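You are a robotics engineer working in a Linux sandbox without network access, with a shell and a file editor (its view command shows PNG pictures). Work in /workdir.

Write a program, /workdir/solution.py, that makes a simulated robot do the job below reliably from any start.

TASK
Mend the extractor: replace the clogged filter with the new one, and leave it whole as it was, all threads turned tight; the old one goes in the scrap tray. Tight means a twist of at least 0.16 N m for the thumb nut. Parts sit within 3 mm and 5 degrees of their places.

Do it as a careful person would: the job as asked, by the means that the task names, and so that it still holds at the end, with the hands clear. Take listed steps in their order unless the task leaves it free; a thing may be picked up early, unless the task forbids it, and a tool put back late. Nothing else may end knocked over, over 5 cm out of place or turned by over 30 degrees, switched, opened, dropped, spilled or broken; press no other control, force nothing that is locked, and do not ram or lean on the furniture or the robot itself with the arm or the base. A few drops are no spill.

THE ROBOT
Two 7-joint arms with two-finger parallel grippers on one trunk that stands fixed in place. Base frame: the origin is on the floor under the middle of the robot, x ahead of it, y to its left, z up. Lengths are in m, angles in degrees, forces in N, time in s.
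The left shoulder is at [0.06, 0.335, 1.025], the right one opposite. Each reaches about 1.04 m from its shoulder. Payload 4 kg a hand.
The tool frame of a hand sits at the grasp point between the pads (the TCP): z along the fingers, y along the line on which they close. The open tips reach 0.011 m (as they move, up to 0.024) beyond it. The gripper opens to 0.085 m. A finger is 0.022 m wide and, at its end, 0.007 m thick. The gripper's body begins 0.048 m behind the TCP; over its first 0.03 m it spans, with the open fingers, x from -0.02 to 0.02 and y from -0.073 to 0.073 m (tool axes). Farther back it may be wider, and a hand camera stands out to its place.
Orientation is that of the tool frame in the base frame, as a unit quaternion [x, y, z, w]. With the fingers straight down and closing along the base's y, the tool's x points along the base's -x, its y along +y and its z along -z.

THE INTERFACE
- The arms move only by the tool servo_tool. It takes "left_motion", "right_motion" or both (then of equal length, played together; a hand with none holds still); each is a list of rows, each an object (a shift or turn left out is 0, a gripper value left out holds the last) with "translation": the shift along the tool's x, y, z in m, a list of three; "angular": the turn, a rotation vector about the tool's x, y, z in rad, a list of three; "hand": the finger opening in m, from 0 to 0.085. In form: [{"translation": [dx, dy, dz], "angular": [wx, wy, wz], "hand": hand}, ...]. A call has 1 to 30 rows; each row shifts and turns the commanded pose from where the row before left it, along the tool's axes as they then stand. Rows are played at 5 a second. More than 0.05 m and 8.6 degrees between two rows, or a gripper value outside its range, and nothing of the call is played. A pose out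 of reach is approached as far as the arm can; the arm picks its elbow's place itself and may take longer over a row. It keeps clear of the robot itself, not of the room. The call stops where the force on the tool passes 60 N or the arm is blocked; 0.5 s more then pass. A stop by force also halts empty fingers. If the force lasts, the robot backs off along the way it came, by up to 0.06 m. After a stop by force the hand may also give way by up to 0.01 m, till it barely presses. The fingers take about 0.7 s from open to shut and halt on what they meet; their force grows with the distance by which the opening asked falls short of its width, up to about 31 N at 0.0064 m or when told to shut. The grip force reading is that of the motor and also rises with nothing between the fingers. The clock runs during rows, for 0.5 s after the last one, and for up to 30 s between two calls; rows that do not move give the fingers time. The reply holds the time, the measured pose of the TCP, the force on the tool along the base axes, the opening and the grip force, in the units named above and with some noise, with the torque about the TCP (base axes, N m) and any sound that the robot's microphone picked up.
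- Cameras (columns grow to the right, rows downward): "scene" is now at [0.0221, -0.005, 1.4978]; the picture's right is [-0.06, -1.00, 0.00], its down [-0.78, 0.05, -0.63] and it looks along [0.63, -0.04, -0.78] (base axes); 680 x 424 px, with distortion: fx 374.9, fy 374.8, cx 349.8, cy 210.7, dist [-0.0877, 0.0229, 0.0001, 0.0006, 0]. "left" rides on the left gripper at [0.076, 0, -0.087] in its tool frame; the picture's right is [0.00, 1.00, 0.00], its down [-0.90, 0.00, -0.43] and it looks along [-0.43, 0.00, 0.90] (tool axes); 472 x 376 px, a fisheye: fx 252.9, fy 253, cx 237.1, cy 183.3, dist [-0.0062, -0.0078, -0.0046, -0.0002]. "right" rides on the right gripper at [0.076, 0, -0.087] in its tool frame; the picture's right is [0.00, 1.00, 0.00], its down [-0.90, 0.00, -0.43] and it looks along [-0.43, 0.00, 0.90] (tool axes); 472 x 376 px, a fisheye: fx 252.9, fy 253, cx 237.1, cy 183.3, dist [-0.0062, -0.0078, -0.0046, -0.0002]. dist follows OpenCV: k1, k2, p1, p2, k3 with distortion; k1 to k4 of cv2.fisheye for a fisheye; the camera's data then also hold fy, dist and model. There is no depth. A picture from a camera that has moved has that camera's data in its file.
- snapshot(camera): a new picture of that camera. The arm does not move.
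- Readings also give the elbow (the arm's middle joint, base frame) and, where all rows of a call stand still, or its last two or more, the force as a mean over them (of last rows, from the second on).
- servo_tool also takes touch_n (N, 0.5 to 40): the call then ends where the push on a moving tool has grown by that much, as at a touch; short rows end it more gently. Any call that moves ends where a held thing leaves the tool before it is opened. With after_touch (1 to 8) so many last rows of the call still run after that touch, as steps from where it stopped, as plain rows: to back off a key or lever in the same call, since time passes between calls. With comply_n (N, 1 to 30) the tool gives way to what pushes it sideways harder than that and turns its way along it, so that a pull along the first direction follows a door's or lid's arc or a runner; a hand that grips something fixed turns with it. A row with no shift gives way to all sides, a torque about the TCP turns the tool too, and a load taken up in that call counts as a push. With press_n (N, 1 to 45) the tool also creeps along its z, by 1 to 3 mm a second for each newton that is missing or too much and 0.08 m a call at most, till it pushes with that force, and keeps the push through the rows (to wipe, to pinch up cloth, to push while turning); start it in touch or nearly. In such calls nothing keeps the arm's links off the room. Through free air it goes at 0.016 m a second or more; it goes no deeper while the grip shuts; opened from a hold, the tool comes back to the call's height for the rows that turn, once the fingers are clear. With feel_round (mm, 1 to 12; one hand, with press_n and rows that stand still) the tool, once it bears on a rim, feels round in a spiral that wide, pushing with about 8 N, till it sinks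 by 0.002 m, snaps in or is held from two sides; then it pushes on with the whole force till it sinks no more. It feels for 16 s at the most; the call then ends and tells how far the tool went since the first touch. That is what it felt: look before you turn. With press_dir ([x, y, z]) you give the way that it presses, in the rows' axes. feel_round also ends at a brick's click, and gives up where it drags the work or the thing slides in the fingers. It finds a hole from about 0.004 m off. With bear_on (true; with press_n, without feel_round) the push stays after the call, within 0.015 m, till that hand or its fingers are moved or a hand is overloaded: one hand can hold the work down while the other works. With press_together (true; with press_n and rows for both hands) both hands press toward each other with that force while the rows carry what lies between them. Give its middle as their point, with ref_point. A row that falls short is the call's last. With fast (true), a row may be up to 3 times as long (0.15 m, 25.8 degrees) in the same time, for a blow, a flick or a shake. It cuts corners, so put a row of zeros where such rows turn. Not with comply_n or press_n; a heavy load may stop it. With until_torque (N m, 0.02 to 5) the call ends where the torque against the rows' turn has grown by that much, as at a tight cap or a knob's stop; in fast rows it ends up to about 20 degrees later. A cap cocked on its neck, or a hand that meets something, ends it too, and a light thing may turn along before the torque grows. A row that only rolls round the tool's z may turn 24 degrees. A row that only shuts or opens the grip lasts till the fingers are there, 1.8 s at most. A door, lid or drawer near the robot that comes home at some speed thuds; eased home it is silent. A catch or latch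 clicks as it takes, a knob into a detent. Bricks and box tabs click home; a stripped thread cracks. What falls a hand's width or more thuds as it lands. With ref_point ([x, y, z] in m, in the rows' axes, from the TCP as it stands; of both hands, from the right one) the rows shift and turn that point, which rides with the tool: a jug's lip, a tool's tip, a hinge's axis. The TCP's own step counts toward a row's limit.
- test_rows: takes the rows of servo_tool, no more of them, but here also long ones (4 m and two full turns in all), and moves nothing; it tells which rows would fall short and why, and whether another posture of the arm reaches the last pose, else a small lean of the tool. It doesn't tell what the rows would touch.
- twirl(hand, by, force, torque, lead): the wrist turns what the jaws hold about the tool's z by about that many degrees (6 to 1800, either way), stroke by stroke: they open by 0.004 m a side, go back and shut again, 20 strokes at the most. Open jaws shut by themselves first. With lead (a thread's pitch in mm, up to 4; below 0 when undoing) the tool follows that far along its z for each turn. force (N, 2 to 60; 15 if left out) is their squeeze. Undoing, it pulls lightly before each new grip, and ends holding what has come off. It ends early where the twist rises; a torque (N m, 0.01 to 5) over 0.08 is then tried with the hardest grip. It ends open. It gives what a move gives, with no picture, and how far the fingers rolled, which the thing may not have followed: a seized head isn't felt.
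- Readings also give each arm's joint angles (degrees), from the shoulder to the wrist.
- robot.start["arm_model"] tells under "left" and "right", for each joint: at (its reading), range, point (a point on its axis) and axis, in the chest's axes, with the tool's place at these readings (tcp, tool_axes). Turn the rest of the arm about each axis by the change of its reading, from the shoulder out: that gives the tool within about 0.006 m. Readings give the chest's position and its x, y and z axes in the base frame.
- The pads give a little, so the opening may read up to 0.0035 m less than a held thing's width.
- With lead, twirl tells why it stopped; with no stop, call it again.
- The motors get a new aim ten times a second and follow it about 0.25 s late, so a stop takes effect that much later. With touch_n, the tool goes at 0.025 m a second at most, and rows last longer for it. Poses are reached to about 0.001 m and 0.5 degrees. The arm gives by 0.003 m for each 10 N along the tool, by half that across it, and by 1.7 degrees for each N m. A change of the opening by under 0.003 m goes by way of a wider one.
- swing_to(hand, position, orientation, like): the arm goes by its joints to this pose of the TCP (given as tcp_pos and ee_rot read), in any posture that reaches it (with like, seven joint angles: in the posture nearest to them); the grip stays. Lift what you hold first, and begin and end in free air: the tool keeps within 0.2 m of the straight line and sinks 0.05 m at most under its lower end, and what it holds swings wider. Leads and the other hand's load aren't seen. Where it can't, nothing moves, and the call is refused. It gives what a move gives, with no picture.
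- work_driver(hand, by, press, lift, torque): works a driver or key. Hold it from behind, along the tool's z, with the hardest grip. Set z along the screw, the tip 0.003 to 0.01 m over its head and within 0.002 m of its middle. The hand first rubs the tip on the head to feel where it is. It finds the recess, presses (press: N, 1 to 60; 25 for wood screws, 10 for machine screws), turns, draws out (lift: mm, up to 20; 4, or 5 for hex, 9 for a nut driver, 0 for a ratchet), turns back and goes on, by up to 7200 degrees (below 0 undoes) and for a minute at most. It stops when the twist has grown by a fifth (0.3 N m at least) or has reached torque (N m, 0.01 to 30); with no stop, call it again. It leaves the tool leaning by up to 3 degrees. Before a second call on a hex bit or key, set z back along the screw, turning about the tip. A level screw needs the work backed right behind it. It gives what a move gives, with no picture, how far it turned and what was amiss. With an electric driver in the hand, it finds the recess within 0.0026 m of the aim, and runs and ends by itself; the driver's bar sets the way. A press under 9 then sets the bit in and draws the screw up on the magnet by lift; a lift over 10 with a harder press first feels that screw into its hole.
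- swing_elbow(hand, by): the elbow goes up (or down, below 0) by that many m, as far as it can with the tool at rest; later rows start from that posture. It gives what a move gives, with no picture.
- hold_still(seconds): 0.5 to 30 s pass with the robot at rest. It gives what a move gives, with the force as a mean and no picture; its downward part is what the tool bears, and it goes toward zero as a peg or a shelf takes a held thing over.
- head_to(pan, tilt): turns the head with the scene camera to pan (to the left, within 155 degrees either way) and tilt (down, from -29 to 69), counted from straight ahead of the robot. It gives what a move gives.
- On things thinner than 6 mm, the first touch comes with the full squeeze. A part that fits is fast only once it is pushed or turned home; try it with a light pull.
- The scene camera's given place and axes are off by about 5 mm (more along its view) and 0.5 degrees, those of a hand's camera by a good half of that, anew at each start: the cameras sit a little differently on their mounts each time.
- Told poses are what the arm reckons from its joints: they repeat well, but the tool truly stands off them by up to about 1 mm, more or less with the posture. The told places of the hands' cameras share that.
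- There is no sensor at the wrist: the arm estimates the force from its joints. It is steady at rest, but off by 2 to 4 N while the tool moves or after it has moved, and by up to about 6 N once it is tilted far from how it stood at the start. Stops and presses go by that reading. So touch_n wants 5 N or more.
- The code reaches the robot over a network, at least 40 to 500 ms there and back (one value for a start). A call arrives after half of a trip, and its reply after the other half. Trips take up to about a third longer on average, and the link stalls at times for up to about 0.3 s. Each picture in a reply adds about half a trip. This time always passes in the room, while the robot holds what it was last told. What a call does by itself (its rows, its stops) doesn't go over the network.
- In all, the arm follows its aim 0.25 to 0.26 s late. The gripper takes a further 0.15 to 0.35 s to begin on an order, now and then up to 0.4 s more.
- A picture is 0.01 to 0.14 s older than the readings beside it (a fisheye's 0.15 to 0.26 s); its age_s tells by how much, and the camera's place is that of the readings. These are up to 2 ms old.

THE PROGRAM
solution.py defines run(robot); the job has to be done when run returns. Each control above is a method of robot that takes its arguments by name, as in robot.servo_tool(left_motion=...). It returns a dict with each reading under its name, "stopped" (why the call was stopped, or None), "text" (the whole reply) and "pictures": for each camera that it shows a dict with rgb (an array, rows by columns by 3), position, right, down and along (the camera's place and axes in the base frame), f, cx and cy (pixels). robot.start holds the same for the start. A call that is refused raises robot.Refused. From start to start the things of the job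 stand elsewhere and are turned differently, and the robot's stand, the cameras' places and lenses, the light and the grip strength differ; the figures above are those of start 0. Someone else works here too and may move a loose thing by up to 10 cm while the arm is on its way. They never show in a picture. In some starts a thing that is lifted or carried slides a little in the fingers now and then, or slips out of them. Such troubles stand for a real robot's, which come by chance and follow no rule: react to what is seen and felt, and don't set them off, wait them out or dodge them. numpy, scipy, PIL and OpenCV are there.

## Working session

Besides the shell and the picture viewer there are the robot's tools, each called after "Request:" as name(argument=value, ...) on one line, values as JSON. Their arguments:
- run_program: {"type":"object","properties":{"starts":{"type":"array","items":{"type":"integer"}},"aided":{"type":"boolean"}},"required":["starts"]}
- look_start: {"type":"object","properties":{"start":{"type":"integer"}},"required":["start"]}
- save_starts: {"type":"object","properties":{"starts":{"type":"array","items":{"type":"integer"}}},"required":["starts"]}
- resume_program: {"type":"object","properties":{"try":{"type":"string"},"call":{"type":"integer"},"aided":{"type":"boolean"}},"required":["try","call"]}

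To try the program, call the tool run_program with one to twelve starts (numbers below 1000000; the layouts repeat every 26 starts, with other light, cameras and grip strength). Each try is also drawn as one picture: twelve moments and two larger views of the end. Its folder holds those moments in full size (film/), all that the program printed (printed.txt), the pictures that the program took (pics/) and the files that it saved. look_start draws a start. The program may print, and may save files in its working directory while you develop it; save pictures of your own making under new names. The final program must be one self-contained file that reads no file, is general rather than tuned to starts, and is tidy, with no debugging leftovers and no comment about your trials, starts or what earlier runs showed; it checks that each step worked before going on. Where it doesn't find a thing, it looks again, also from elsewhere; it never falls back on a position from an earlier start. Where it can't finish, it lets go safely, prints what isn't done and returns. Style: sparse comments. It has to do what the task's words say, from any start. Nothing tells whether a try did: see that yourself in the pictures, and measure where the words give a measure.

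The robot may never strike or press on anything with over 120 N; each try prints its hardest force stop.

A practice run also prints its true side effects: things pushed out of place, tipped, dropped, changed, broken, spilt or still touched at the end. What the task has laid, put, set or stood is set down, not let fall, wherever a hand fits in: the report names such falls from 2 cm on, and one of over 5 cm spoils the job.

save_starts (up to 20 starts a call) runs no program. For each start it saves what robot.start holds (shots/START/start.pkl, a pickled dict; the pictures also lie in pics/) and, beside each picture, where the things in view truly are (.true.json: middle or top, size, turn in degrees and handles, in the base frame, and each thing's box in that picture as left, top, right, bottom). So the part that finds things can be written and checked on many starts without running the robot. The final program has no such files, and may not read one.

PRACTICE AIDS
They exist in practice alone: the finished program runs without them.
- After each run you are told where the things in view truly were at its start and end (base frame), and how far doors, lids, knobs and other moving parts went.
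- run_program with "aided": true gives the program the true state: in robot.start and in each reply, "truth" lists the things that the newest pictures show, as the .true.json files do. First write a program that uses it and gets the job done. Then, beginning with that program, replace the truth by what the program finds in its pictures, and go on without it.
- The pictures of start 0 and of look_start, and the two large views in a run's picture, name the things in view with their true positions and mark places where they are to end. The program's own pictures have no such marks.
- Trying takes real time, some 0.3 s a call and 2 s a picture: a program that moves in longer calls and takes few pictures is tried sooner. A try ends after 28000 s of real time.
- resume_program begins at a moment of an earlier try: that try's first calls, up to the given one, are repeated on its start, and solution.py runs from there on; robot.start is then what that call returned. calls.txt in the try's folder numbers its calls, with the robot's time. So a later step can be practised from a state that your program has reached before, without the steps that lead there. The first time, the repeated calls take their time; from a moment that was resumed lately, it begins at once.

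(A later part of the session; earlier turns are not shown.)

```bash
cd /workdir; cat src/a_vision.py
```

```text
"""Replace the clogged filter of the fume extractor and put it together again."""
from collections import namedtuple
from contextlib import suppress
from copy import copy

import cv2
import numpy as np
from scipy.spatial.transform import Rotation

UP = np.array([0.0, 0.0, 1.0])

# The extractor's measures (m).
HOUSING_HEIGHT = 0.078
GUARD_THICKNESS = 0.004
NUT_HEIGHT = 0.018
NUT_RADIUS = 0.0122
DISC = 0.0123
COLLAR = 0.008
STUD = 0.073
THREAD = 0.006
PITCH = 0.001
FILTER_SINK = 0.014
TRAY_DEPTH = 0.026


# ---------------------------------------------------------------- geometry

def rot(axis, degrees):
    return Rotation.from_euler(axis, degrees, degrees=True).as_matrix()


def from_vec(vector):
    return Rotation.from_rotvec(vector).as_matrix()


def to_vec(matrix):
    return Rotation.from_matrix(matrix).as_rotvec()


def wrap(degrees, period=360):
    return (degrees + period / 2) % period - period / 2


def flat(vector):
    return float(np.hypot(vector[0], vector[1]))


class Pose:
    def __init__(self, p, R=np.eye(3)):
        self.p, self.R = np.array(p, float), R

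    def __matmul__(self, other):
        if isinstance(other, Pose):
            return Pose(self @ other.p, self.R @ other.R)
        return np.asarray(other, float) @ self.R.T + self.p

    def inv(self):
        return Pose(-self.p @ self.R, self.R.T)

    def moved(self, by):
        return Pose(self.p + by, self.R)

    def nudged(self, twist):
        return self @ Pose(twist[:3], from_vec(twist[3:]))

    def level(self, z):
        return Pose([self.p[0], self.p[1], z], rot('z', self.yaw))

    def turned(self, degrees):
        return Pose(self.p, self.R @ rot('z', degrees))

    def swivelled(self, degrees):
        return Pose(self.p, rot('z', degrees) @ self.R)

    def facing_like(self, other):
        """This pose or its half turn, whichever is nearer to the other."""
        return self.turned(180) if other and abs(wrap(self.yaw - other.yaw)) > 90 else self

    @property
    def yaw(self):
        return float(np.degrees(np.arctan2(self.R[1, 0] - self.R[0, 1], self.R[0, 0] + self.R[1, 1])))

    @property
    def angle(self):
        return float(np.degrees(np.linalg.norm(to_vec(self.R))))

    @property
    def tilt(self):
        return float(np.degrees(np.arccos(np.clip(self.R[2, 2], -1, 1))))


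# ---------------------------------------------------------------- pictures

class View:
    """A picture, its camera and the pixels that show the room."""

    def __init__(self, picture):
        self.lens = picture
        self.rgb = np.array(picture['rgb'], np.float32)
        self.rgb *= max(175 / (np.percentile(self.rgb.mean(-1), 90) + 1), 1)
        axes = np.column_stack([picture[k] for k in ('right', 'down', 'along')])
        self.camera = Pose(picture['position'], Rotation.from_matrix(axes).as_matrix())
        self.fisheye = picture.get('model') == 'fisheye'
        self.open = np.zeros(self.rgb.shape[:2], np.float32)
        self.open[2:-2, 2:-2] = 1

    def without_fingers(self, gap):
        v, u = np.indices(self.open.shape)
        u, v = u - self.lens['cx'], v - self.lens['cy']
        outline = np.interp(np.abs(u) - 1000 * gap, [-9, -8, 24, 50, 92, 200], [140, 17, 17, 62, 67, 127])
        view = copy(self)
        view.open = self.open * ((v < outline) & (np.hypot(u, v) < 268))
        return view

    def without(self, points):
        hull = cv2.convexHull(np.clip(self.project(points), -2000, 2000).astype(np.int32))
        view = copy(self)
        view.open = cv2.polylines(cv2.fillConvexPoly(self.open.copy(), hull, 0), [hull], True, 0, 8)
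        return view

    def project(self, points):
        x, y, z = np.moveaxis(self.camera.inv() @ points, -1, 0)
        lens, k = self.lens, self.lens['dist']
        if self.fisheye:
            r = np.hypot(x, y) + 1e-12
            t = np.minimum(np.arctan2(r, z), 1.45)
            s = t * np.polyval([k[3], k[2], k[1], k[0], 1], t * t) / r
            u, v = x * s, y * s
        else:
            a, b = x / np.maximum(z, 1e-3), y / np.maximum(z, 1e-3)
            r2 = np.minimum(a * a + b * b, 3)
            s = np.polyval([k[4], k[1], k[0], 1], r2)
            u = a * s + 2 * k[2] * a * b + k[3] * (r2 + 2 * a * a)
            v = b * s + 2 * k[3] * a * b + k[2] * (r2 + 2 * b * b)
        return np.stack([lens['cx'] + lens['f'] * u, lens['cy'] + lens['fy'] * v], -1)

    def ground(self, pixel, z):
        """The point at height z that a pixel shows."""
        lens = self.lens
        K = np.array([[lens['f'], 0, lens['cx']], [0, lens['fy'], lens['cy']], [0, 0, 1]])
        undo = cv2.fisheye.undistortPoints if self.fisheye else cv2.undistortPoints
        xy = undo(np.array([[pixel]], float), K, np.array(lens['dist'], float))
        ray = self.camera.R @ np.append(xy, 1)
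        return self.camera.p + ray * (z - self.camera.p[2]) / min(ray[2], -1e-3)

    def read(self, uv, image=None):
        image = self.rgb if image is None else image
        grid = uv.reshape(len(uv), -1, 2).astype(np.float32)
        return cv2.remap(image, grid, None, cv2.INTER_LINEAR).reshape(uv.shape[:-1] + image.shape[2:])

    def shows(self, uv):
        return self.read(uv, self.open) > 0.99

    def colour(self, points):
        uv = self.project(points)
        seen = self.shows(uv)
        return np.median(self.read(uv)[seen], axis=0) + 1 if seen.sum() > 3 else np.full(3, np.nan)

    def plan(self, middle, half, z, cell):
        """The picture as seen from above: ground points, their colours, which are in sight."""
        x, y = (middle[i] + np.arange(-half[i], half[i], cell) for i in (0, 1))
        points = np.stack(np.broadcast_arrays(x[:, None], y[None, :], z), -1)
        uv = self.project(points)
        return points, self.read(uv), self.shows(uv)


# ---------------------------------------------------------------- the parts' edges
# A part's frame has its origin in the middle of its top face, z up and x along the line of the
# studs. Edges run anticlockwise; an edge's key is the way the colour changes from its left to its
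# right (zero: any way).

ANY = np.zeros(3)
LIGHTER = np.ones(3) / np.sqrt(3)
REDDER = np.array([1.0, -0.7, -0.3])


def line(a, b, key, step=0.005):
    a, b = np.array(a, float), np.array(b, float)
    length = np.linalg.norm(b - a)
    n = max(1, round(length / step))
    points = a + np.outer((np.arange(n) + 0.5) / n, b - a)
    return np.hstack([points, np.tile(np.r_[(b - a) / length, key], (n, 1))])


def rectangle(eye, hx, hy, key, depth=0.0, trim=0.004, step=0.005):
    """Outline of a block: where the eye sees a side face, the outline is that face's foot."""
    corners = np.array([[hx, -hy], [hx, hy], [-hx, hy], [-hx, -hy], [hx, -hy]])
    sides = []
    for a, b in zip(corners, corners[1:]):
        t = (b - a) / np.linalg.norm(b - a)
        z = -depth if (eye[:2] - a) @ [t[1], -t[0]] > 0 else 0.0
        sides.append(line([*(a + trim * t), z], [*(b - trim * t), z], key, step))
    return np.vstack(sides)


def circle(eye, radius, key, top=0.0, depth=0.0, n=24):
    angle = 2 * np.pi * np.arange(n) / n
    c, s = np.cos(angle), np.sin(angle)
    facing = eye[0] * c + eye[1] * s > radius
    z = top - depth * (facing if eye[2] > top else ~facing)
    return np.column_stack([radius * c, radius * s, z, -s, c, 0 * c, np.tile(key, (n, 1))])


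def drum(eye, radius, top, bottom, n):
    """Outline of an upright cylinder, seen from any side."""
    edges = []
    for z, outward in ((top, 1), (bottom, -1)):
        rim = circle(eye, radius, ANY, z, n=n)
        edges.append(rim[(rim[:, :2] @ eye[:2] > radius ** 2) != ((eye[2] - z) * outward > 0)])
    if flat(eye) > abs(eye[2]):
        for angle in np.arctan2(eye[1], eye[0]) + np.arccos(radius / flat(eye)) * np.array([-1, 1]):
            x, y = radius * np.cos(angle), radius * np.sin(angle)
            edges.append(line([x, y, top], [x, y, bottom], ANY, 0.0025))
    return np.vstack(edges)


def shifted(edges, by):
    return edges + np.r_[by, np.zeros(6)]


def guard_edges(eye):
    bar = [line([x, a, 0], [x, b, 0], ANY) for x in (-0.003, 0.003)
           for a, b in ((-0.055, -0.024), (0.024, 0.055))]
    return np.vstack([rectangle(eye, 0.083, 0.066, ANY), rectangle(eye, 0.0589, 0.0578, ANY),
                      circle(eye, 0.0115, LIGHTER, 0.019, 0.015), *bar])


def closed_extractor_edges(eye):
    tops = [np.array([x, 0, NUT_HEIGHT]) for x in (-STUD, STUD)]
    nuts = [shifted(circle(eye - top, NUT_RADIUS, -REDDER, 0.0, DISC, 32), top) for top in tops]
    return np.vstack([guard_edges(eye), *nuts])


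def housing_edges(eye):
    rim = rectangle(eye, 0.084, 0.068, ANY, trim=0.007, step=0.004)
    beyond = ((eye - rim[:, :3])[:, :2] * rim[:, [4, 3]] * [1, -1]).sum(1) / eye[2]
    recess = shifted(rectangle(eye, 0.0597, 0.0597, LIGHTER), -0.0018 * UP)
    return np.vstack([rim[(beyond < 0) | (beyond > 0.15)], recess])


def bar_edges(key):
    return np.vstack([line([a * s, -0.005 * s, 0], [b * s, -0.005 * s, 0], key, 0.003)
                      for s in (-1, 1) for a, b in ((-0.052, -0.024), (0.024, 0.052))])


def new_filter_edges(eye):
    outline = rectangle(eye, 0.059, 0.059, LIGHTER, 0.012, step=0.004)
    if eye[2] > 0.4:
        return np.vstack([outline, bar_edges(LIGHTER)])
    ends = [line([0.054 * s, a * s, 0], [0.054 * s, b * s, 0], ANY, 0.004)
            for s in (-1, 1) for a, b in ((-0.05, -0.008), (0.008, 0.05))]
    return np.vstack([outline, bar_edges(ANY), *ends])


def sunk_filter_edges(pleats):
    """A filter down in the housing; pleats is how they differ from its frame."""
    return lambda eye: np.vstack([rectangle(eye, 0.054, 0.054, -pleats, step=0.008), bar_edges(pleats)])


def framed_filter_edges(pleats, outer_step, inner_step):
    return lambda eye: np.vstack([rectangle(eye, 0.059, 0.059, ANY, 0.012, step=outer_step),
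                                  rectangle(eye, 0.054, 0.054, -pleats, step=inner_step), bar_edges(pleats)])


def nut_edges(eye):
    collar = drum(eye, COLLAR, -DISC, -NUT_HEIGHT, 24)
    rays = eye - collar[:, :3]
    at_disc = collar[:, :2] * rays[:, 2:] - rays[:, :2] * (DISC + collar[:, 2:3])
    edges = [drum(eye, NUT_RADIUS, 0.0, -DISC, 40),
             collar[np.linalg.norm(at_disc, axis=1) > (NUT_RADIUS + 0.0005) * np.abs(rays[:, 2])]]
    if abs(eye[2]) > 0.4 * flat(eye):
        edges.append(circle(eye, 0.003, ANY, -NUT_HEIGHT * (eye[2] < 0), n=12))
    return np.vstack(edges)


NUT_RIMS = [np.vstack([circle(UP, radius, ANY, z)[:, :3] for z in ends])
            for radius, ends in ((NUT_RADIUS, (0.0, -DISC)), (COLLAR, (-DISC, -NUT_HEIGHT)))]


def tray_edges(eye):
    return rectangle(eye, 0.095, 0.080, -REDDER, 0.024, trim=0.015, step=0.007)


# ---------------------------------------------------------------- finding and fitting

Fit = namedtuple('Fit', 'pose score seen')


def strength(slope, key):
    return np.where(key.any(-1), (slope * key).sum(-1), np.linalg.norm(slope, axis=-1))


def fit(view, model, start, spread, axes=np.eye(3), near=False):
    """Draw a model's edges onto the picture's. spread: how far it may shift and turn about axes."""
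    reaches = ((3, 2.5, 2, 1.5, 1.5) if near else (6, 4, 2.5, 2, 1.5)) if view.fisheye else (2, 1.5, 1.5)
    frame = np.kron(np.eye(2), start.R.T @ axes)
    pose, prior = start, frame / np.square(spread) @ frame.T
    for reach in reaches:
        edges = model(pose.inv() @ view.camera.p)
        uv = view.project(pose @ edges[:, :3])
        along = view.project(pose @ (edges[:, :3] + 1e-4 * edges[:, 3:6])) - uv
        along /= np.linalg.norm(along, axis=1, keepdims=True) + 1e-12
        normal = along[:, ::-1] * [-1, 1]
        seen = view.shows(uv + 2 * normal) & view.shows(uv - 2 * normal)
        if seen.sum() < 12:
            return Fit(start, 0.0, 0.0)
        edges, uv, along, normal = edges[seen], uv[seen], along[seen], normal[seen]
        offsets = np.arange(-reach - 1, reach + 1.1, 0.5)
        across = uv[:, None] + offsets[:, None] * normal[:, None]
        profile = sum(view.read(across + k * along[:, None]) for k in (-1.5, -0.5, 0.5, 1.5)) / 4
        slope = strength(profile[:, 2:] - profile[:, :-2], edges[:, None, 6:])
        before, here, after = slope[:, :-2], slope[:, 1:-1], slope[:, 2:]
        peaks = np.where((here >= before) & (here > after), here, 0)
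        offsets = offsets[2:-2]
        i = np.arange(len(uv)), np.argmax(peaks / (1 + (offsets / reach) ** 2), axis=1)
        bend = np.minimum(before[i] - 2 * here[i] + after[i], -1e-6)
        miss = offsets[i[1]] + np.clip(0.25 * (before[i] - after[i]) / bend, -0.25, 0.25)
        trust = np.clip((peaks[i] - 2.5) / 7, 0, 1)
        J = np.column_stack([((view.project(pose.nudged(d) @ edges[:, :3]) - uv) * normal).sum(1)
                             for d in 1e-5 * np.eye(6)]) / 1e-5
        strayed = start.inv() @ pose
        strayed, step = np.r_[strayed.p, to_vec(strayed.R)], np.zeros(6)
        for scale in np.geomspace(reach, reach / 4, 6):
            weight = trust / (1 + ((miss - J @ step) / scale) ** 2)
            step = np.linalg.solve(J.T * weight @ J + prior, J.T * weight @ miss - prior @ strayed)
        pose = pose.nudged(step)
    return Fit(pose, float(np.mean(trust * np.exp(-((miss - J @ step) / 0.9) ** 2))), float(seen.mean()))


def merit(found):
    return found.score * found.seen ** 0.3


def best_fits(view, model, starts, spread, count=16):
    """Fits from rough starts: the most promising ones are drawn on twice more."""
    fits = sorted((fit(view, model, start, spread) for start in starts), key=merit)[-count:]
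    for near in (False, True):
        fits = [fit(view, model, found.pose, spread, near=near) for found in fits]
    return fits


def search(view, model, middle, half, z, cell, yaws, count=5):
    """Likely level poses of a model at height z within a rectangle."""
    pad = int(0.135 / cell)
    points, rgb, seen = view.plan(middle, np.add(half, pad * cell), z, cell)
    rgb = cv2.GaussianBlur(rgb, (0, 0), 0.7)
    gx, gy = (cv2.Sobel(rgb, -1, *d, scale=1 / 8) for d in ((0, 1), (1, 0)))
    seen = cv2.erode(np.uint8(seen), np.ones((5, 5))) > 0
    maps = {}

    def response(sector, key):
        if (sector, *key) not in maps:
            a = np.radians(10.0 * sector)
            across = np.maximum(strength(gx * np.cos(a) + gy * np.sin(a), key), 0) ** 2
            along = strength(gy * np.cos(a) - gx * np.sin(a), key) ** 2
            match = np.clip((across - along) / (across + along + 30), 0, 1).astype(np.float32)
            maps[(sector, *key)] = np.where(seen, cv2.dilate(match, np.ones((2, 2))), np.float32(0.3))
        return maps[(sector, *key)]

    h, w = np.array(seen.shape) - 2 * pad
    best, best_yaw = np.zeros((h, w), np.float32), np.zeros((h, w))
    eye = view.camera.p - [middle[0], middle[1], z]
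    for yaw in yaws:
        R = rot('z', yaw)
        edges = model(eye @ R)[::2]
        p, t = edges[:, :3] @ R.T, edges[:, 3:6] @ R.T
        cells = np.rint((eye[:2] + (p - eye)[:, :2] * eye[2] / (eye[2] - p[:, 2:])) / cell).astype(int)
        sectors = np.rint(np.degrees(np.arctan2(-t[:, 0], t[:, 1])) / 10).astype(int) % 36
        score = np.zeros((h, w), np.float32)
        for (i, j), sector, key in zip(np.clip(cells + pad, 0, 2 * pad), sectors, edges[:, 6:]):
            score += response(sector, key)[i:i + h, j:j + w]
        best_yaw[score > best] = yaw
        best = np.maximum(best, score)
    poses, near = [], int(0.012 / cell)
    for _ in range(count):
        i, j = np.unravel_index(np.argmax(best), best.shape)
        poses.append(Pose(points[i + pad, j + pad], rot('z', best_yaw[i, j])))
        best[max(i - near, 0):i + near + 1, max(j - near, 0):j + near + 1] = 0
    return poses


Patch = namedtuple('Patch', 'middle mask pale')


def orange_patches(view):
    """Orange patches, each with the mask of all that may be orange under a sheen."""
    r, g, b = np.moveaxis(cv2.GaussianBlur(view.rgb, (0, 0), 0.8), -1, 0)
    orange = (r > 50) & (g < 0.68 * r) & (b < 0.48 * r) & (g - b > 0.13 * (r - b)) & (view.open > 0)
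    pale = (g < 0.72 * r) & (b < 0.66 * r) & (g - b > 0.1 * (r - b))
    orange = cv2.morphologyEx(np.uint8(orange), cv2.MORPH_OPEN, np.ones((3, 3)))
    count, labels, _, middles = cv2.connectedComponentsWithStats(orange)
    return (Patch(middles[i], labels == i, pale) for i in range(1, count))


def nut_silhouette(view, pose):
    mask = np.zeros_like(view.open)
    for rims in NUT_RIMS:
        hull = cv2.convexHull(np.int32(16 * np.clip(view.project(pose @ rims), -2000, 2000)))
        cv2.fillConvexPoly(mask, hull, 1, shift=4)
    return mask * view.open > 0


def laid_over(view, pose, pixel):
    """A nut's pose, shifted level so that its silhouette has its middle at this pixel."""
    moments = cv2.moments(np.uint8(nut_silhouette(view, pose)))
    middle = np.array([moments['m10'], moments['m01']]) / moments['m00'] if moments['m00'] else pixel
    return pose.moved(view.ground(pixel, pose.p[2]) - view.ground(middle, pose.p[2]))


def overlap(view, pose, patch):
    mask = nut_silhouette(view, pose)
    return np.count_nonzero(mask & patch.pale) / np.count_nonzero(mask | patch.mask)


def mottling(view, pose):
    """How uneven a nut's top face looks; it is plain unless the collar points up."""
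    face = np.vstack([circle(UP, radius, ANY)[:, :3] for radius in (0.0055, 0.007, 0.0085, 0.01)])
    uv = view.project(pose @ face)
    seen = view.read(uv)[view.shows(uv)].sum(-1) + 1
    return min(np.ptp(np.percentile(seen, [5, 95])) / np.median(seen), 0.45) if len(seen) else 0.45


def grid(xs, ys, z=0.0):
    return np.array([[x, y, z] for x in xs for y in ys])


def pleats_and_bar(view, pose):
    pleats = grid(np.linspace(-0.045, 0.045, 7), (-0.04, -0.03, -0.02, 0.02, 0.03, 0.04))
    bar = grid(np.outer((-1, 1), np.linspace(0.03, 0.05, 6)).ravel(), [0])
    return view.colour(pose @ pleats), view.colour(pose @ bar)


def same_pleats(first, second, corners):
    """Whether the pleats within these corners of the first view stand alike in the second."""
    def ripple(view):
        slope = np.abs(cv2.Sobel(cv2.GaussianBlur(np.log(view.rgb.mean(-1) + 4), (0, 0), 0.8), -1, 0, 1))
        return slope - cv2.GaussianBlur(slope, (0, 0), 3)

    inside = cv2.erode(first.open - first.without(corners).open, np.ones((17, 17))) > 0
    a, b = ripple(first)[inside], ripple(second)
    match = [np.corrcoef(a, np.roll(b, shift, 0)[inside])[0, 1] for shift in range(-9, 10)]
    return max(match[8:11]) >= max(*match, 0.3)


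def looks_new(view, pose):
    pleats, bar = pleats_and_bar(view, pose)
    return pleats[2] > 0.7 * pleats[0] and 1.15 * bar.mean() < pleats.mean() < 135


def looks_clogged(view, pose):
    pleats, bar = pleats_and_bar(view, pose)
    return pleats[2] / pleats[0] < 0.78 * bar[2] / bar[0] and pleats[1] > 0.55 * pleats[0]


def looks_red(view, pose):
    r, g, b = view.colour(pose @ np.vstack([grid((-0.085, 0.085), np.linspace(-0.06, 0.06, 9)),
                                            grid(np.linspace(-0.07, 0.07, 9), (-0.072, 0.072))]))
    return max(g, b) < 0.6 * r
```

```bash
cd /workdir; cat src/b_arm.py; sed -n 1,420p src/c_job.py
```

```text
# ---------------------------------------------------------------- an arm
# Poses of a hand are those of its fingertips.

TIP = Pose([0, 0, 0.024])
WRIST = 0.3335
REACH = 0.727
WIDE = 0.085
STILL = {}
SHUT = {'hand': 0.0}


class Setback(Exception):
    """A step went wrong; it may be tried again."""


def down(yaw, lean=0.0):
    """Fingers down; a lean tips the wrist away from the camera's side."""
    return rot('z', yaw) @ rot('y', 180 + lean)


def roll(degrees, sink=0.0):
    n = max(1, int(np.ceil(abs(degrees) / 23.5)))
    return [{'angular': [0, 0, float(np.radians(degrees)) / n], 'translation': [0, 0, sink / n]}] * n


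def hand_points(gap):
    """Outermost points of the fingers, the gripper's body and its camera."""
    blocks = [(0, 0.011, gap / 2 + 0.007, 0), (0, 0.011, gap / 2 + 0.014, -0.02),
              (0, 0.018, gap / 2 + 0.035, -0.045), (0, 0.02, 0.073, -0.072),
              (0, 0.045, 0.06, -0.105), (0.076, 0.024, 0.024, -0.095)]
    return np.vstack([grid((x - hx, x, x + hx), (-hy, -gap / 2, gap / 2, hy), z) for x, hx, hy, z in blocks])


class Arm:
    def __init__(self, robot, side):
        self.robot, self.side = robot, side
        self.sign = 1 if side == 'left' else -1
        self.work_yaw, self.middle_yaw = 90 * self.sign, 150 * self.sign
        self.shoulder = np.add(robot.start['chest position'], [0.06, 0.335 * self.sign, 0])
        self.load = self.held = self.width = self.view = self.hold_view = None
        self.cramped = False
        self.note(robot.start)
        self.camera_axes = self.tip.R.T @ View(robot.start['pictures'][side]).camera.R
        self.camera_place = self.tip.inv() @ robot.start['pictures'][side]['position']

    def note(self, reply):
        turn = Rotation.from_quat(reply[self.side + '_ee_rot']).as_matrix()
        self.tip = Pose(reply[self.side + '_tcp_pos'], turn) @ TIP
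        self.yaw = self.heading(turn, self.middle_yaw - self.sign * reply[self.side + '_joint angles'][6])
        self.gap = reply[self.side + '_finger_gap']
        return reply['stopped']

    def heading(self, R, about=None):
        """The hand's yaw, counted from the middle of the wrist's range unless told otherwise."""
        about = self.middle_yaw if about is None else about
        return about + wrap(np.degrees(np.arctan2(-R[0, 1], R[1, 1])) - about)

    def overreach(self, pose):
        return np.linalg.norm(pose @ [0, 0, -WRIST] - self.shoulder) - REACH

    def reaches(self, points, margin=0.03):
        """Which points of the bench the upright hand gets to."""
        return np.linalg.norm(points[..., :2] - self.shoulder[:2], axis=-1) < REACH - margin

    def drawn_in(self, pose, slack=0.0):
        """The pose, brought toward the shoulder if it is out of reach."""
        out = pose @ [0, 0, -WRIST] - self.shoulder
        excess = flat(out) - np.sqrt((REACH + slack) ** 2 - out[2] ** 2)
        return pose.moved(-max(excess, 0) * out * [1, 1, 0] / flat(out))

    def path(self, goals, step):
        poses, a = [self.tip], self.yaw
        for goal in goals:
            start, b = poses[-1], self.heading(goal.R, a)
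            if abs(b - a) > 20:
                b = self.heading(goal.R)
            base = rot('z', -a) @ start.R
            swing = to_vec(base.T @ rot('z', -b) @ goal.R)
            turn = abs(b - a) + np.degrees(np.linalg.norm(swing))
            n = int(np.ceil(max(np.linalg.norm(goal.p - start.p) / step, turn / 8, 1)))
            for t in np.arange(1, n + 1) / n:
                R = rot('z', a + t * (b - a)) @ base @ from_vec(t * swing)
                poses.append(self.drawn_in(Pose(start.p + t * (goal.p - start.p), R), 0.007))
            a = b
        return poses + poses[-1:]

    def play(self, rows, **until):
        """Play rows. Tells whether a stop that was asked for came; any other is a setback."""
        stopped = self.note(self.robot.servo_tool(**{self.side + '_motion': rows}, **until))
        if self.load:
            self.check_load(stopped)
        if stopped and not until:
            raise Setback(f'the {self.side} arm was stopped: {stopped}')
        return bool(stopped)

    def check_load(self, wait):
        if wait:
            self.note(self.robot.hold_still(seconds=0.6))
        if self.gap < 0.5 * self.width:
            part, self.load = self.load, None
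            part.pose, part.fell = self.tip @ self.held, True
            raise Setback(f'the {part.name} slipped out of the fingers')

    def go(self, *goals, step=0.035, hand=None, **until):
        poses = self.path(goals, step)
        changes = [TIP @ a.inv() @ b @ TIP.inv() for a, b in zip(poses, poses[1:])]
        rows = [{'translation': c.p.tolist(), 'angular': to_vec(c.R).tolist()} for c in changes]
        if hand is not None:
            rows[0]['hand'] = hand
        for i in range(0, len(rows), 30):
            if self.play(rows[i:i + 30], **until):
                return True
            miss = self.tip.inv() @ poses[min(i + 30, len(rows))]
            if np.linalg.norm(miss.p) > 0.012 or miss.angle > 7:
                self.cramped = True
                raise Setback(f'the {self.side} arm does not get where it should')
        return False

    def uncramp(self, goal):
        """Lift the hand and the elbow and go to a pose, if possible in the posture that the arm had at first."""
        with suppress(Setback):
            self.go(self.tip.moved(max(0.97 - self.tip.p[2], 0) * UP), step=0.02)
        self.cramped = False
        with suppress(self.robot.Refused):
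            self.note(self.robot.swing_elbow(hand=self.side, by=0.2))
        like = [*self.robot.start[self.side + '_joint angles'][:6], 150 - abs(self.heading(goal.R))]
        try:
            self.note(self.robot.swing_to(hand=self.side, position=(goal @ TIP.inv()).p.tolist(), like=like,
                                          orientation=Rotation.from_matrix(goal.R).as_quat().tolist()))
        except self.robot.Refused:
            self.go(Pose([*self.tip.p[:2], max(self.tip.p[2], 0.97)], down(self.yaw)), goal, step=0.025)

    def settle(self, goal, within=0.0005):
        """Reach a pose closely. Tiny steps are not followed, so each try ends with a dip."""
        for _ in range(3):
            miss = goal.p - self.tip.p
            if flat(miss) < within and abs(miss[2]) < 2 * within and (self.tip.inv() @ goal).angle < 700 * within:
                return
            self.go(goal.moved(0.0025 * UP), goal, step=0.02)
        if np.linalg.norm(goal.p - self.tip.p) > 0.003:
            raise Setback(f'the {self.side} hand does not get where it should')

    def feel_down(self, z, force=6):
        """Sink to the height z or to a firm touch; tells how far above z the fingertips end."""
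        for _ in range(3):
            before = self.tip.p[2]
            goal = self.tip.moved((z - before) * UP)
            touched = self.go(goal, step=0.0025, touch_n=force)
            if not touched or self.tip.p[2] - z < 0.0055 or before - self.tip.p[2] < 0.0015:
                break
        return self.tip.p[2] - z

    def grip(self, width):
        self.play([{'hand': width}])

    def twirl(self, by, **options):
        return self.note(self.robot.twirl(hand=self.side, by=by, force=30, **options))

    def look(self):
        self.play([STILL])
        self.view = view = View(self.robot.snapshot(camera=self.side)['pictures'][self.side])
        view.camera.p = self.tip.p + view.camera.R @ self.camera_axes.T @ self.camera_place
        return view


# ---------------------------------------------------------------- the parts

class Part:
    """half: half length and width; height: of its top face over what it stands on; crown: what
    stands above that face; width and depth: of the grip; grips: its turns, each with a cost."""

    def __init__(self, name, edges, half, height, crown=0.0, width=0.0, depth=0.0, grips=(), looks=None, pleats=None):
        self.name, self.edges, self.half, self.height, self.crown = name, edges, np.array(half), height, crown
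        self.width, self.depth, self.grips, self.looks, self.pleats = width, depth, grips, looks, pleats
        self.pose, self.fell, self.failed_grasps, self.failed_places = None, False, [], []

    def outline(self):
        x, y = (np.linspace(-h, h, 7) for h in self.half)
        return np.vstack([grid(x, y), grid(x, y, -self.height)])

    def distance(self, points):
        return box_distance(points, self.pose, self.half, 0, -self.height).min()

    def is_at(self, pose, within):
        return self.pose is not None and np.linalg.norm(pose.p - self.pose.p) < within

    def recognised(self, view, pose):
        """Away from where it last was, a part must also have the right colours."""
        return self.looks is None or self.is_at(pose, 0.02) or self.looks(view, pose)

    def grasps(self, place):
        """Poses of the hand that grip it at this place, each with a cost."""
        for turn, cost in self.grips:
            for lean in range(8, 34, 3):
                inner = Pose((self.depth + 0.011 * np.sin(np.radians(lean))) * UP, down(turn, lean))
                yield place @ inner, cost + lean / 20

    def fills(self, gap):
        return abs(gap - self.width) < 0.003

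    def approach(self):
        return (self.crown - self.depth + 0.008) * self.pose.R[:, 2]

    def squared(self, held, gap):
        """How it sits once the pads have closed on it."""
        return Pose(held.p * [1, 0, 1], held.R)

    def put_at(self, spot, held):
        """Its pose when it is set down on a spot of the bench."""
        return Pose(spot + self.height * UP, rot('z', 90))


DBG = []
class Nut(Part):
    """A knurled disc on a collar. After a fall it may lie at any of the tilts in RESTS; the hand
    then stands it up in stages, leaning one way as it takes it and the other as it sets it down."""
    RESTS = ((0, 0), (28, 0.0045), (52, 0), (90, 0), (105, 0.001), (180, 0))
    LEANS = (-30, 48)
    MIDDLE = -DISC / 2 * UP

    def __init__(self, end):
        super().__init__('thumb nut', nut_edges, (0.013, 0.013), NUT_HEIGHT, width=0.0255, depth=-0.013)
        self.seat = np.array([end * STUD, 0, NUT_HEIGHT])
        self.on_stud, self.risen = True, 0.0

    def outline(self):
        rims = (0.013, 0.0), (0.013, -DISC), (COLLAR, -NUT_HEIGHT)
        return np.vstack([circle(UP, radius, ANY, z)[:, :3] for radius, z in rims])

    def resting(self, R, foot):
        """Its pose with the disc's middle over foot and its lowest point at foot's height."""
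        pose = Pose(foot - R @ self.MIDDLE, R)
        return pose.moved((foot[2] - (pose @ self.outline())[:, 2].min()) * UP)

    def match(self, view, patch, foot):
        """The pose near foot that best explains an orange patch, by edges and by silhouette."""
        def judged(start, tilting):
            found = fit(view, nut_edges, start, [0.01, 0.01, 0.0008, tilting, tilting, 0.2], near=tilting > 0.01)
            cover = found.score if self.on_stud else 2 * overlap(view, found.pose, patch) - 1
            DBG.append((found, cover)); del DBG[:-900]
            return found._replace(score=(found.score + cover) / 2)

        shifts = grid(*[(-0.005, 0, 0.005)] * 2)
        fits = [judged(self.resting(np.eye(3), foot + shift), 0.005) for shift in shifts]
        for tilt, sunk in () if self.on_stud else self.RESTS:
            starts = [laid_over(view, self.resting(rot('yz', [tilt, yaw]), foot - sunk * UP), patch.middle)
                      for yaw in range(0, 360 if tilt % 180 else 1, 15)]
            starts.sort(key=lambda start: overlap(view, start, patch))
            fits += [judged(start, 0.05 if tilt % 180 else 0.005) for start in starts[-4:]]
        favour = 0.06 if self.fell else 0.11
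        return max(fits, key=lambda f: merit(f) + (f.pose.tilt < 3) * (favour - 0.3 * mottling(view, f.pose)))

    def righted(self, held):
        """The most upright attitude into which the leaning hand can turn it."""
        x, y, z = held.R[:, 2]
        middle, half = np.mean(self.LEANS), np.ptp(self.LEANS) / 2
        lean = middle + np.clip(wrap(np.degrees(np.arctan2(x, -z)) - middle), -half, half)
        return down(0, lean * (abs(y) < 0.6)) @ held.R

    def grasps(self, place):
        foot = place @ self.MIDDLE - (0.006 if place.tilt > 150 else 0.012) * UP
        axis, tilted = place.R[:, 2], place.tilt > 12
        for turn in np.arange(0, 360, 15) + (flat(axis) > 0.2) * np.degrees(np.arctan2(axis[1], axis[0])):
            closing = down(turn)[:, 1]
            askew = abs(axis @ closing)
            cost = 10 * min(askew, 1 - askew ** 2) + sum(4 * (g.R[:, 1] @ closing) ** 20 for g in self.failed_grasps)
            for lean in (0, 12, 24) + (*self.LEANS, -15, 36) * tilted:
                R = down(turn, lean)
                pose = Pose(foot + (0.003 + 0.011 * flat(R[:, 2])) * UP + 0.01 * R[:, 2] * [1, 1, 0], R)
                yield pose, cost + abs(lean) / 20 + Pose(foot, self.righted(pose.inv() @ place)).tilt / 5

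    def fills(self, gap):
        return super().fills(gap) or (flat(self.pose.R[:, 2]) > 0.7 and abs(gap - NUT_HEIGHT) < 0.003)

    def approach(self):
        return 0.028 * UP if self.pose.tilt > 12 else 0.023 * UP

    def squared(self, held, gap):
        axis = held.R[:, 2]
        along = axis * ([1, 0, 1] if gap > 0.022 else [0, 1, 0])
        along /= np.linalg.norm(along) + 1e-9
        R = from_vec(np.cross(axis, along)) @ held.R
        return Pose((held @ self.MIDDLE) * [1, 0, 1] - R @ self.MIDDLE + [0, 0.003 * along[1], 0], R)

    def put_at(self, spot, held):
        return self.resting(self.righted(held), spot)


def box_distance(points, pose, half, top, bottom):
    local = pose.inv() @ points
    outside = np.c_[np.abs(local[:, :2]) - half, np.maximum(local[:, 2] - top, bottom - local[:, 2])]
    return np.linalg.norm(np.maximum(outside, 0), axis=1) + np.minimum(outside.max(1), 0)


# ---------------------------------------------------------------- the job

CELL = 0.004
STROKE = 280
NUT_OPEN = 0.038
TIGHT = 0.25
RESTING = [0.02, 0.02, 0.003, 0.003, 0.003, 0.2]
LEANING = [0.02, 0.02, 0.02, 0.2, 0.2, 0.2]
TILTS = [Pose([0, 0, 0], from_vec(0.26 * axis)) for axis in grid((-1, 0, 1), (-1, 0, 1)) if flat(axis) < 1.1]


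class Job:
    def __init__(self, robot):
        self.robot = robot
        self.left, self.right = self.arms = Arm(robot, 'left'), Arm(robot, 'right')
        knob = {'crown': 0.02, 'width': 0.0234, 'depth': 0.0025,
                'grips': [(turn, 3 * (turn % 180 > 0)) for turn in range(0, 360, 30)]}
        tab = {'crown': 0.012, 'width': 0.008, 'depth': 0.0015, 'grips': [(0, 0), (180, 0)]}
        self.housing = Part('extractor', housing_edges, (0.084, 0.068), HOUSING_HEIGHT)
        self.guard = Part('guard', guard_edges, (0.083, 0.066), GUARD_THICKNESS, **knob)
        self.old = Part('clogged filter', framed_filter_edges(-LIGHTER, 0.005, 0.008), (0.059, 0.059), 0.012,
                        looks=looks_clogged, pleats=-LIGHTER, **tab)
        self.new = Part('new filter', new_filter_edges, (0.059, 0.059), 0.012, looks=looks_new, pleats=LIGHTER, **tab)
        self.tray = Part('scrap tray', tray_edges, (0.095, 0.08), 0.03, looks=looks_red)
        self.nuts = [Nut(-1), Nut(1)]
        self.parts = [self.housing, self.guard, self.old, self.new, self.tray, *self.nuts]
        self.table = self.bench = self.guard_spot = None
        self.scene_shift = np.zeros(3)
        self.level_felt = False

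    @property
    def carry(self):
        return self.table + 0.136

    # -------- moving about

    def rise(self, arm):
        if self.table is not None and arm.tip.p[2] < self.carry - 0.004:
            arm.go(arm.tip.moved((self.carry - arm.tip.p[2]) * UP), step=0.02)

    def travel(self, arm, goal, hand=None):
        """Go to a pose, above everything on the bench, with the other arm out of the way."""
        other = self.right if arm is self.left else self.left
        self.rest(other)
        self.fly(arm, goal, hand)

    def fly(self, arm, goal, hand=None):
        if self.table is None or (flat(goal.p - arm.tip.p) < 0.006 and (arm.tip.inv() @ goal).angle < 6):
            arm.go(goal, hand=hand)
            return
        self.rise(arm)
        over = goal.moved(max(self.carry - goal.p[2], 0) * UP)
        if arm.load and goal.tilt > 160:
            arm.go(*([over, over, goal] if over.p[2] > goal.p[2] else [goal]), step=0.025)
            return
        arm.go(over, hand=hand, step=0.025 if arm.load else 0.035)
        if over.p[2] > goal.p[2] and arm.go(goal, step=0.01, touch_n=12):
            raise Setback(f'the {arm.side} hand met something on its way down')

    def rest(self, arm):
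        goal = Pose([0.42, 0.40 * arm.sign, 1.0], down(arm.work_yaw))
        if arm.load:
            R = goal.R if arm.cramped else arm.tip.R
            goal = arm.drawn_in(Pose([self.housing.pose.p[0] - 0.06, 0.38 * arm.sign, self.carry], R))
        if arm.cramped:
            arm.uncramp(Pose([*goal.p[:2], 1.0], goal.R))
        if np.linalg.norm(goal.p - arm.tip.p) > 0.02:
            self.fly(arm, goal)

    def crowding(self, pose, gap, part):
        """A cost for how near the hand comes to the things on the bench, the studs and the knob."""
        points = pose @ hand_points(gap)
        rooms = [box_distance(points - self.housing.pose.R @ [x, 0, 0], self.housing.pose, (half, half), 0.024, 0).min()
                 for x, half in ((-STUD, 0.005), (0, 0.012), (STUD, 0.005))]
        rooms += [other.distance(points) for other in self.parts if other is not part and other.pose is not None]
        cost = sum(200 * max(0.012 - room, 0) + 20 * (room < 0.002) for room in rooms)
        line_of_sight = pose @ np.outer(np.linspace(0.3, 0.7, 5), [0.076, 0, -0.134])
        return cost + 2 * (part in self.nuts and self.housing.distance(line_of_sight) < 0.008)

    def awkwardness(self, arm, pose, gap, part, yaw):
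        """A cost for a working pose of the hand: reach, wrist range, neighbours, turn from yaw."""
        heading = arm.heading(pose.R)
        lifted = pose.moved((min(self.carry - pose.p[2], 0.02 if part in self.nuts else 0.07)) * UP)
        cost = abs(heading - yaw) / 100 + 100 * (abs(heading - arm.middle_yaw) > 152)
        cost += 100 * (arm.overreach(pose) > 0.003) + 1000 * max(arm.overreach(lifted), 0)
        # A leaning wrist keeps away from the back of the bench and from the other arm.
        wrist, (dx, dy, _) = pose @ [0, 0, -WRIST], -WRIST * pose.R[:, 2]
        cost += 20 * (dx > 0.08 and wrist[0] > self.housing.pose.p[0] + 0.1)
        cost += 20 * (dy * arm.sign < -0.08 and wrist[1] * arm.sign < -0.2)
        if pose.p[2] < self.table + 0.04 or (part in self.nuts and not arm.load):
            cost += self.crowding(pose, gap, part)
        return cost

    def on_bench(self, part, within=0.004):
        return abs(part.pose.p[2] - part.height - self.table) < within

    def filter_seat(self):
        return self.housing.pose.moved(-FILTER_SINK * UP)

    def guard_seated(self):
        miss = self.housing.pose.moved(GUARD_THICKNESS * UP).inv() @ self.guard.pose
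        return flat(miss.p) < 0.011 and abs(miss.p[2]) < 0.0025 and miss.tilt < 1.2 and abs(wrap(miss.yaw, 180)) < 8

    # -------- seeing

    def sight(self, view, part, middle, half, expected=False):
        """The pose of a part within half of middle, or None. expected: it was just seen there."""
        if part in self.nuts:
            return self.sight_nut(view, part, middle, max(half))
        is_filter, rim = part.pleats is not None, None
        cell, step = (0.002, 3) if view.fisheye else (0.003, 4)
        need = (0.66 if view.fisheye else 0.6) - 0.2 * (part is self.tray)

        def starts(heights, count):
            return [pose for z in heights
                    for pose in search(view, part.edges, middle, half, z, cell, range(0, 180, step), count)]

        def plausible(f):
            if f.seen < 0.3 or (f.pose @ part.outline())[:, 2].min() < self.table - (0.005 if view.fisheye else 0.02):
                return False
            # The rim of the recess has a filter's outline too.
            if rim is not None and f.pose.tilt < 5 and np.linalg.norm(f.pose.p - rim.p) < 0.008:
                return False
            if is_filter and not view.fisheye and not part.fell and flat(f.pose.p - self.housing.pose.p) < 0.1:
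                return False
            return f.score > need - 0.2 * (expected and part.is_at(f.pose, 0.012)) and part.recognised(view, f.pose)

        if is_filter and view.fisheye and not (expected and self.on_bench(part, 0.02)):
            rim = self.sight(view, self.housing, self.housing.pose.p, half, expected)
            pose = self.sight_in_housing(view, part, rim)
            if pose is not None:
                return pose
        heights = [self.table + part.height]
        if part is self.guard:
            heights.append(self.table + HOUSING_HEIGHT + GUARD_THICKNESS)
        known = [part.pose] if part.pose and (expected or not part.fell) else []
        fits = [fit(view, part.edges, start, RESTING if start.tilt < 3 else LEANING, near=near)
                for start in known + starts(heights, 5) for near in (False, True)]
        fits = list(filter(plausible, fits))
        if part.grips and (not fits or (part.fell and not expected)):
            rough = starts(self.table + np.arange(0.015, 0.11, 0.015), 3)
            leaning = best_fits(view, part.edges, [start @ tilt for start in rough for tilt in TILTS], LEANING)
            fits += filter(plausible, [f._replace(score=f.score - 0.04) for f in leaning])
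        return max(fits, key=merit).pose if fits else None

    def sight_in_housing(self, view, part, rim):
        """A filter in its seat or, after a fall, flat on the housing or with one edge in the recess."""
        if rim is not None:
            seat = rim.moved(-FILTER_SINK * UP)
            sunk = fit(view, sunk_filter_edges(part.pleats), seat, [0.0003] * 3 + [0.001] * 3)
            if sunk.score > 0.28 and sunk.seen > 0.5 and part.recognised(view, seat):
                self.update(self.housing, rim)
                return self.filter_seat()
        if part.fell:
            top, model = self.housing.pose, framed_filter_edges(part.pleats, 0.008, 0.006)
            starts = search(view, model, top.p, (0.07, 0.07), top.p[2] + part.height, 0.002, range(0, 180, 3))
            starts += [top.turned(side) @ Pose([out, 0, 0.001], rot('y', -14)).turned(turn)
                       for side in range(0, 360, 90) for turn in (0, 90) for out in np.arange(0.005, 0.05, 0.004)]
            found = max(best_fits(view, model, starts, [0.01, 0.01, 0.001, 0.01, 0.01, 0.1]), key=merit)
            if found.score > 0.52 and found.seen > 0.65:
                return found.pose
        return None

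    def floors(self, view, pixel, nut):
        """What a nut at this pixel may rest on: points under it, the highest first."""
        if nut.on_stud:
            yield view.ground(pixel, nut.pose.p[2] - 0.006) - 0.012 * UP
            return
        tops = [(Pose(self.stud(nut)), np.zeros(2), NUT_HEIGHT - THREAD), (self.guard.pose, self.guard.half, 0.0)]
        tops += [(part.pose, part.half, TRAY_DEPTH * (part is self.tray)) for part in (self.old, self.new, self.tray)
                 if part.pose and self.on_bench(part, 0.01)]
        for pose, half, sunk in tops + [(Pose(self.table * UP), np.full(2, np.inf), 0.0)]:
            foot = view.ground(pixel, pose.p[2] - sunk + 0.011) - 0.011 * UP
            outside = box_distance(foot[None], pose, half, 1, -1)[0]
            in_housing = self.housing.distance(foot[None] + 0.011 * UP) < 0.004
            if outside < 0.008 and not in_housing and foot[0] < self.housing.pose.p[0] + 0.2:
                yield foot
            if outside < -0.008:
                return

    def sight_nut(self, view, nut, middle, radius):
        twin, found = self.nuts[nut is self.nuts[0]], []
        view = view.without(twin.pose @ twin.outline())
        below_guard = view.without(self.guard.pose @ self.guard.outline())
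        for patch in orange_patches(view):
            size = np.sqrt(patch.mask.sum()) / view.lens['f']
            feet = [foot for foot in self.floors(view, patch.middle, nut) if flat(foot - middle) < radius
                    and (0.008 if view.fisheye else 0.014) < size * np.linalg.norm(foot - view.camera.p) < 0.038]
            if feet and view.fisheye:
                views = [view if foot[2] > self.table + 0.04 else below_guard for foot in feet]
                found.append(max((nut.match(v, patch, foot) for v, foot in zip(views, feet)), key=merit))
            elif feet:
                found.append(Fit(nut.resting(np.eye(3), feet[0]), 1.0, 1.0))
        found = [f for f in found if f.score > (0.55 if nut.fell else 0.62) and f.seen > 0.55]
        return min(found, key=lambda f: flat(f.pose.p - middle) - 0.2 * f.score).pose if found else None

    def spot(self, arm, part, view=None, expected=True):
        """Look for a part from where the hand is; tells whether it was seen."""
        view = view or arm.look()
        if part not in self.nuts:
            view = view.without_fingers(arm.gap)
        if arm.load:
            view = view.without(arm.tip @ arm.held @ arm.load.outline())
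        pose = self.sight(view, part, part.pose.p, (0.16, 0.16), expected)
        if pose is not None:
            self.update(part, pose)
        return pose is not None

    def update(self, part, pose):
        part.pose = (pose.level(pose.p[2]) if pose.tilt < 1.2 else pose).facing_like(part.pose)
        part.fell |= pose.tilt > 12
        if part is self.guard and (any(nut.on_stud for nut in self.nuts) or self.guard_seated()):
            part.pose = part.pose.facing_like(self.housing.pose)
            self.housing.pose = part.pose.moved(-GUARD_THICKNESS * UP)
            for nut in self.nuts:
                if nut.on_stud:
                    nut.pose = Pose(part.pose @ nut.seat + nut.risen * UP)

    def overview(self, pan=0):
        for arm in self.arms:
            self.rest(arm)
        self.robot.head_to(pan=pan, tilt=50)
        view = View(self.robot.snapshot(camera='scene')['pictures']['scene'])
        view.camera.p += self.scene_shift
        return view

    def viewpoint(self, arm, part):
        if arm.load:
            R = rot('z', arm.work_yaw - arm.heading(arm.held.R.T)) @ arm.held.R.T
            back = 0.07 * R[:, 0] if arm.load in self.nuts else [arm.load.half[1] + 0.045, 0, 0]
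        else:
            R = down(arm.work_yaw, 10)
            back = (0.01 + 0.3 * max(self.carry - part.pose.p[2] - 0.04, 0)) * R[:, 0]
        return Pose([*(part.pose.p - back)[:2], self.carry], R)

    def locate(self, arm, part):
        """Find a part with the hand's camera: where it last was, where the head sees it, round about."""
        shifts = [(0, 0, 0), None, (-0.08, 0, 0.05), (0, 0.12, 0.05), (0, -0.12, 0.05), (0.06, 0, 0.05)]
        for shift in shifts:
            if shift is None:
                pose = self.sight(self.overview(), part, self.housing.pose.p, (0.3, 0.55))
                if pose is None:
                    continue
                self.update(part, pose)
                shift = (0, 0, 0)
            for _ in range(3):
                before = part.pose.p
                goal = arm.drawn_in(self.viewpoint(arm, part).moved(shift))
                self.travel(arm, goal, None if arm.load else WIDE)
                if not self.spot(arm, part, expected=False):
                    break
                if flat(part.pose.p - before) < 0.03 and not any(shift):
                    return
                shift = (0, 0, 0)
        raise Setback(f'the {part.name} is not to be seen')

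    def measure_hold(self, arm):
        """Measure in the newest picture how the load sits in the fingers."""
        part, view, start = arm.load, arm.view, arm.tip @ arm.held
        if part in self.nuts:
            spread = [0.002, 0.0005, 0.0005, 0.002, 0.02, 0.001]
        else:
            spread, view = [0.005, 0.001, 0.005, 0.001, 0.15, 0.01], view.without_fingers(arm.gap)
        found = fit(view, part.edges, start, spread, arm.tip.R)
        if found.score < (0.72 if part in self.nuts else 0.82):
            spread = [0.005, 0.001, 0.005, 0.002, 0.15, 0.01]
            depths = (-0.014, -0.009, -0.004, 0, 0.005) if part in self.nuts else (0, 0.005)
            slides = [arm.tip @ Pose([x, 0, z], rot('y', pitch)) @ arm.held for x in (-0.006, 0, 0.006)
                      for z in depths for pitch in (-24, -12, 0, 12, 24)]
            slid = max((fit(view, part.edges, s, spread, arm.tip.R) for s in slides), key=lambda f: f.score)
            found = slid if slid.score > found.score + 0.06 else found
        if found.score < 0.5:
            raise Setback(f'the {part.name} is not seen in the fingers')
        arm.held, arm.hold_view = arm.tip.inv() @ found.pose, view

    def pleats_kept(self, arm):
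        """Whether the held filter looks in the newest picture as it did in the one before."""
        corners = arm.hold_view.camera @ arm.view.camera.inv() @ arm.tip @ arm.held @ grid(*[(-0.055, 0.055)] * 2)
        kept = same_pleats(arm.hold_view, arm.view, corners)
        if kept:
            arm.hold_view = arm.view.without_fingers(arm.gap)
        return kept

    def hold_kept(self, arm):
        """Whether the load sits in the fingers as it did; if not, it is measured anew."""
        before = arm.held
        if arm.load is not self.new:
            self.measure_hold(arm)
            change = before.inv() @ arm.held
```

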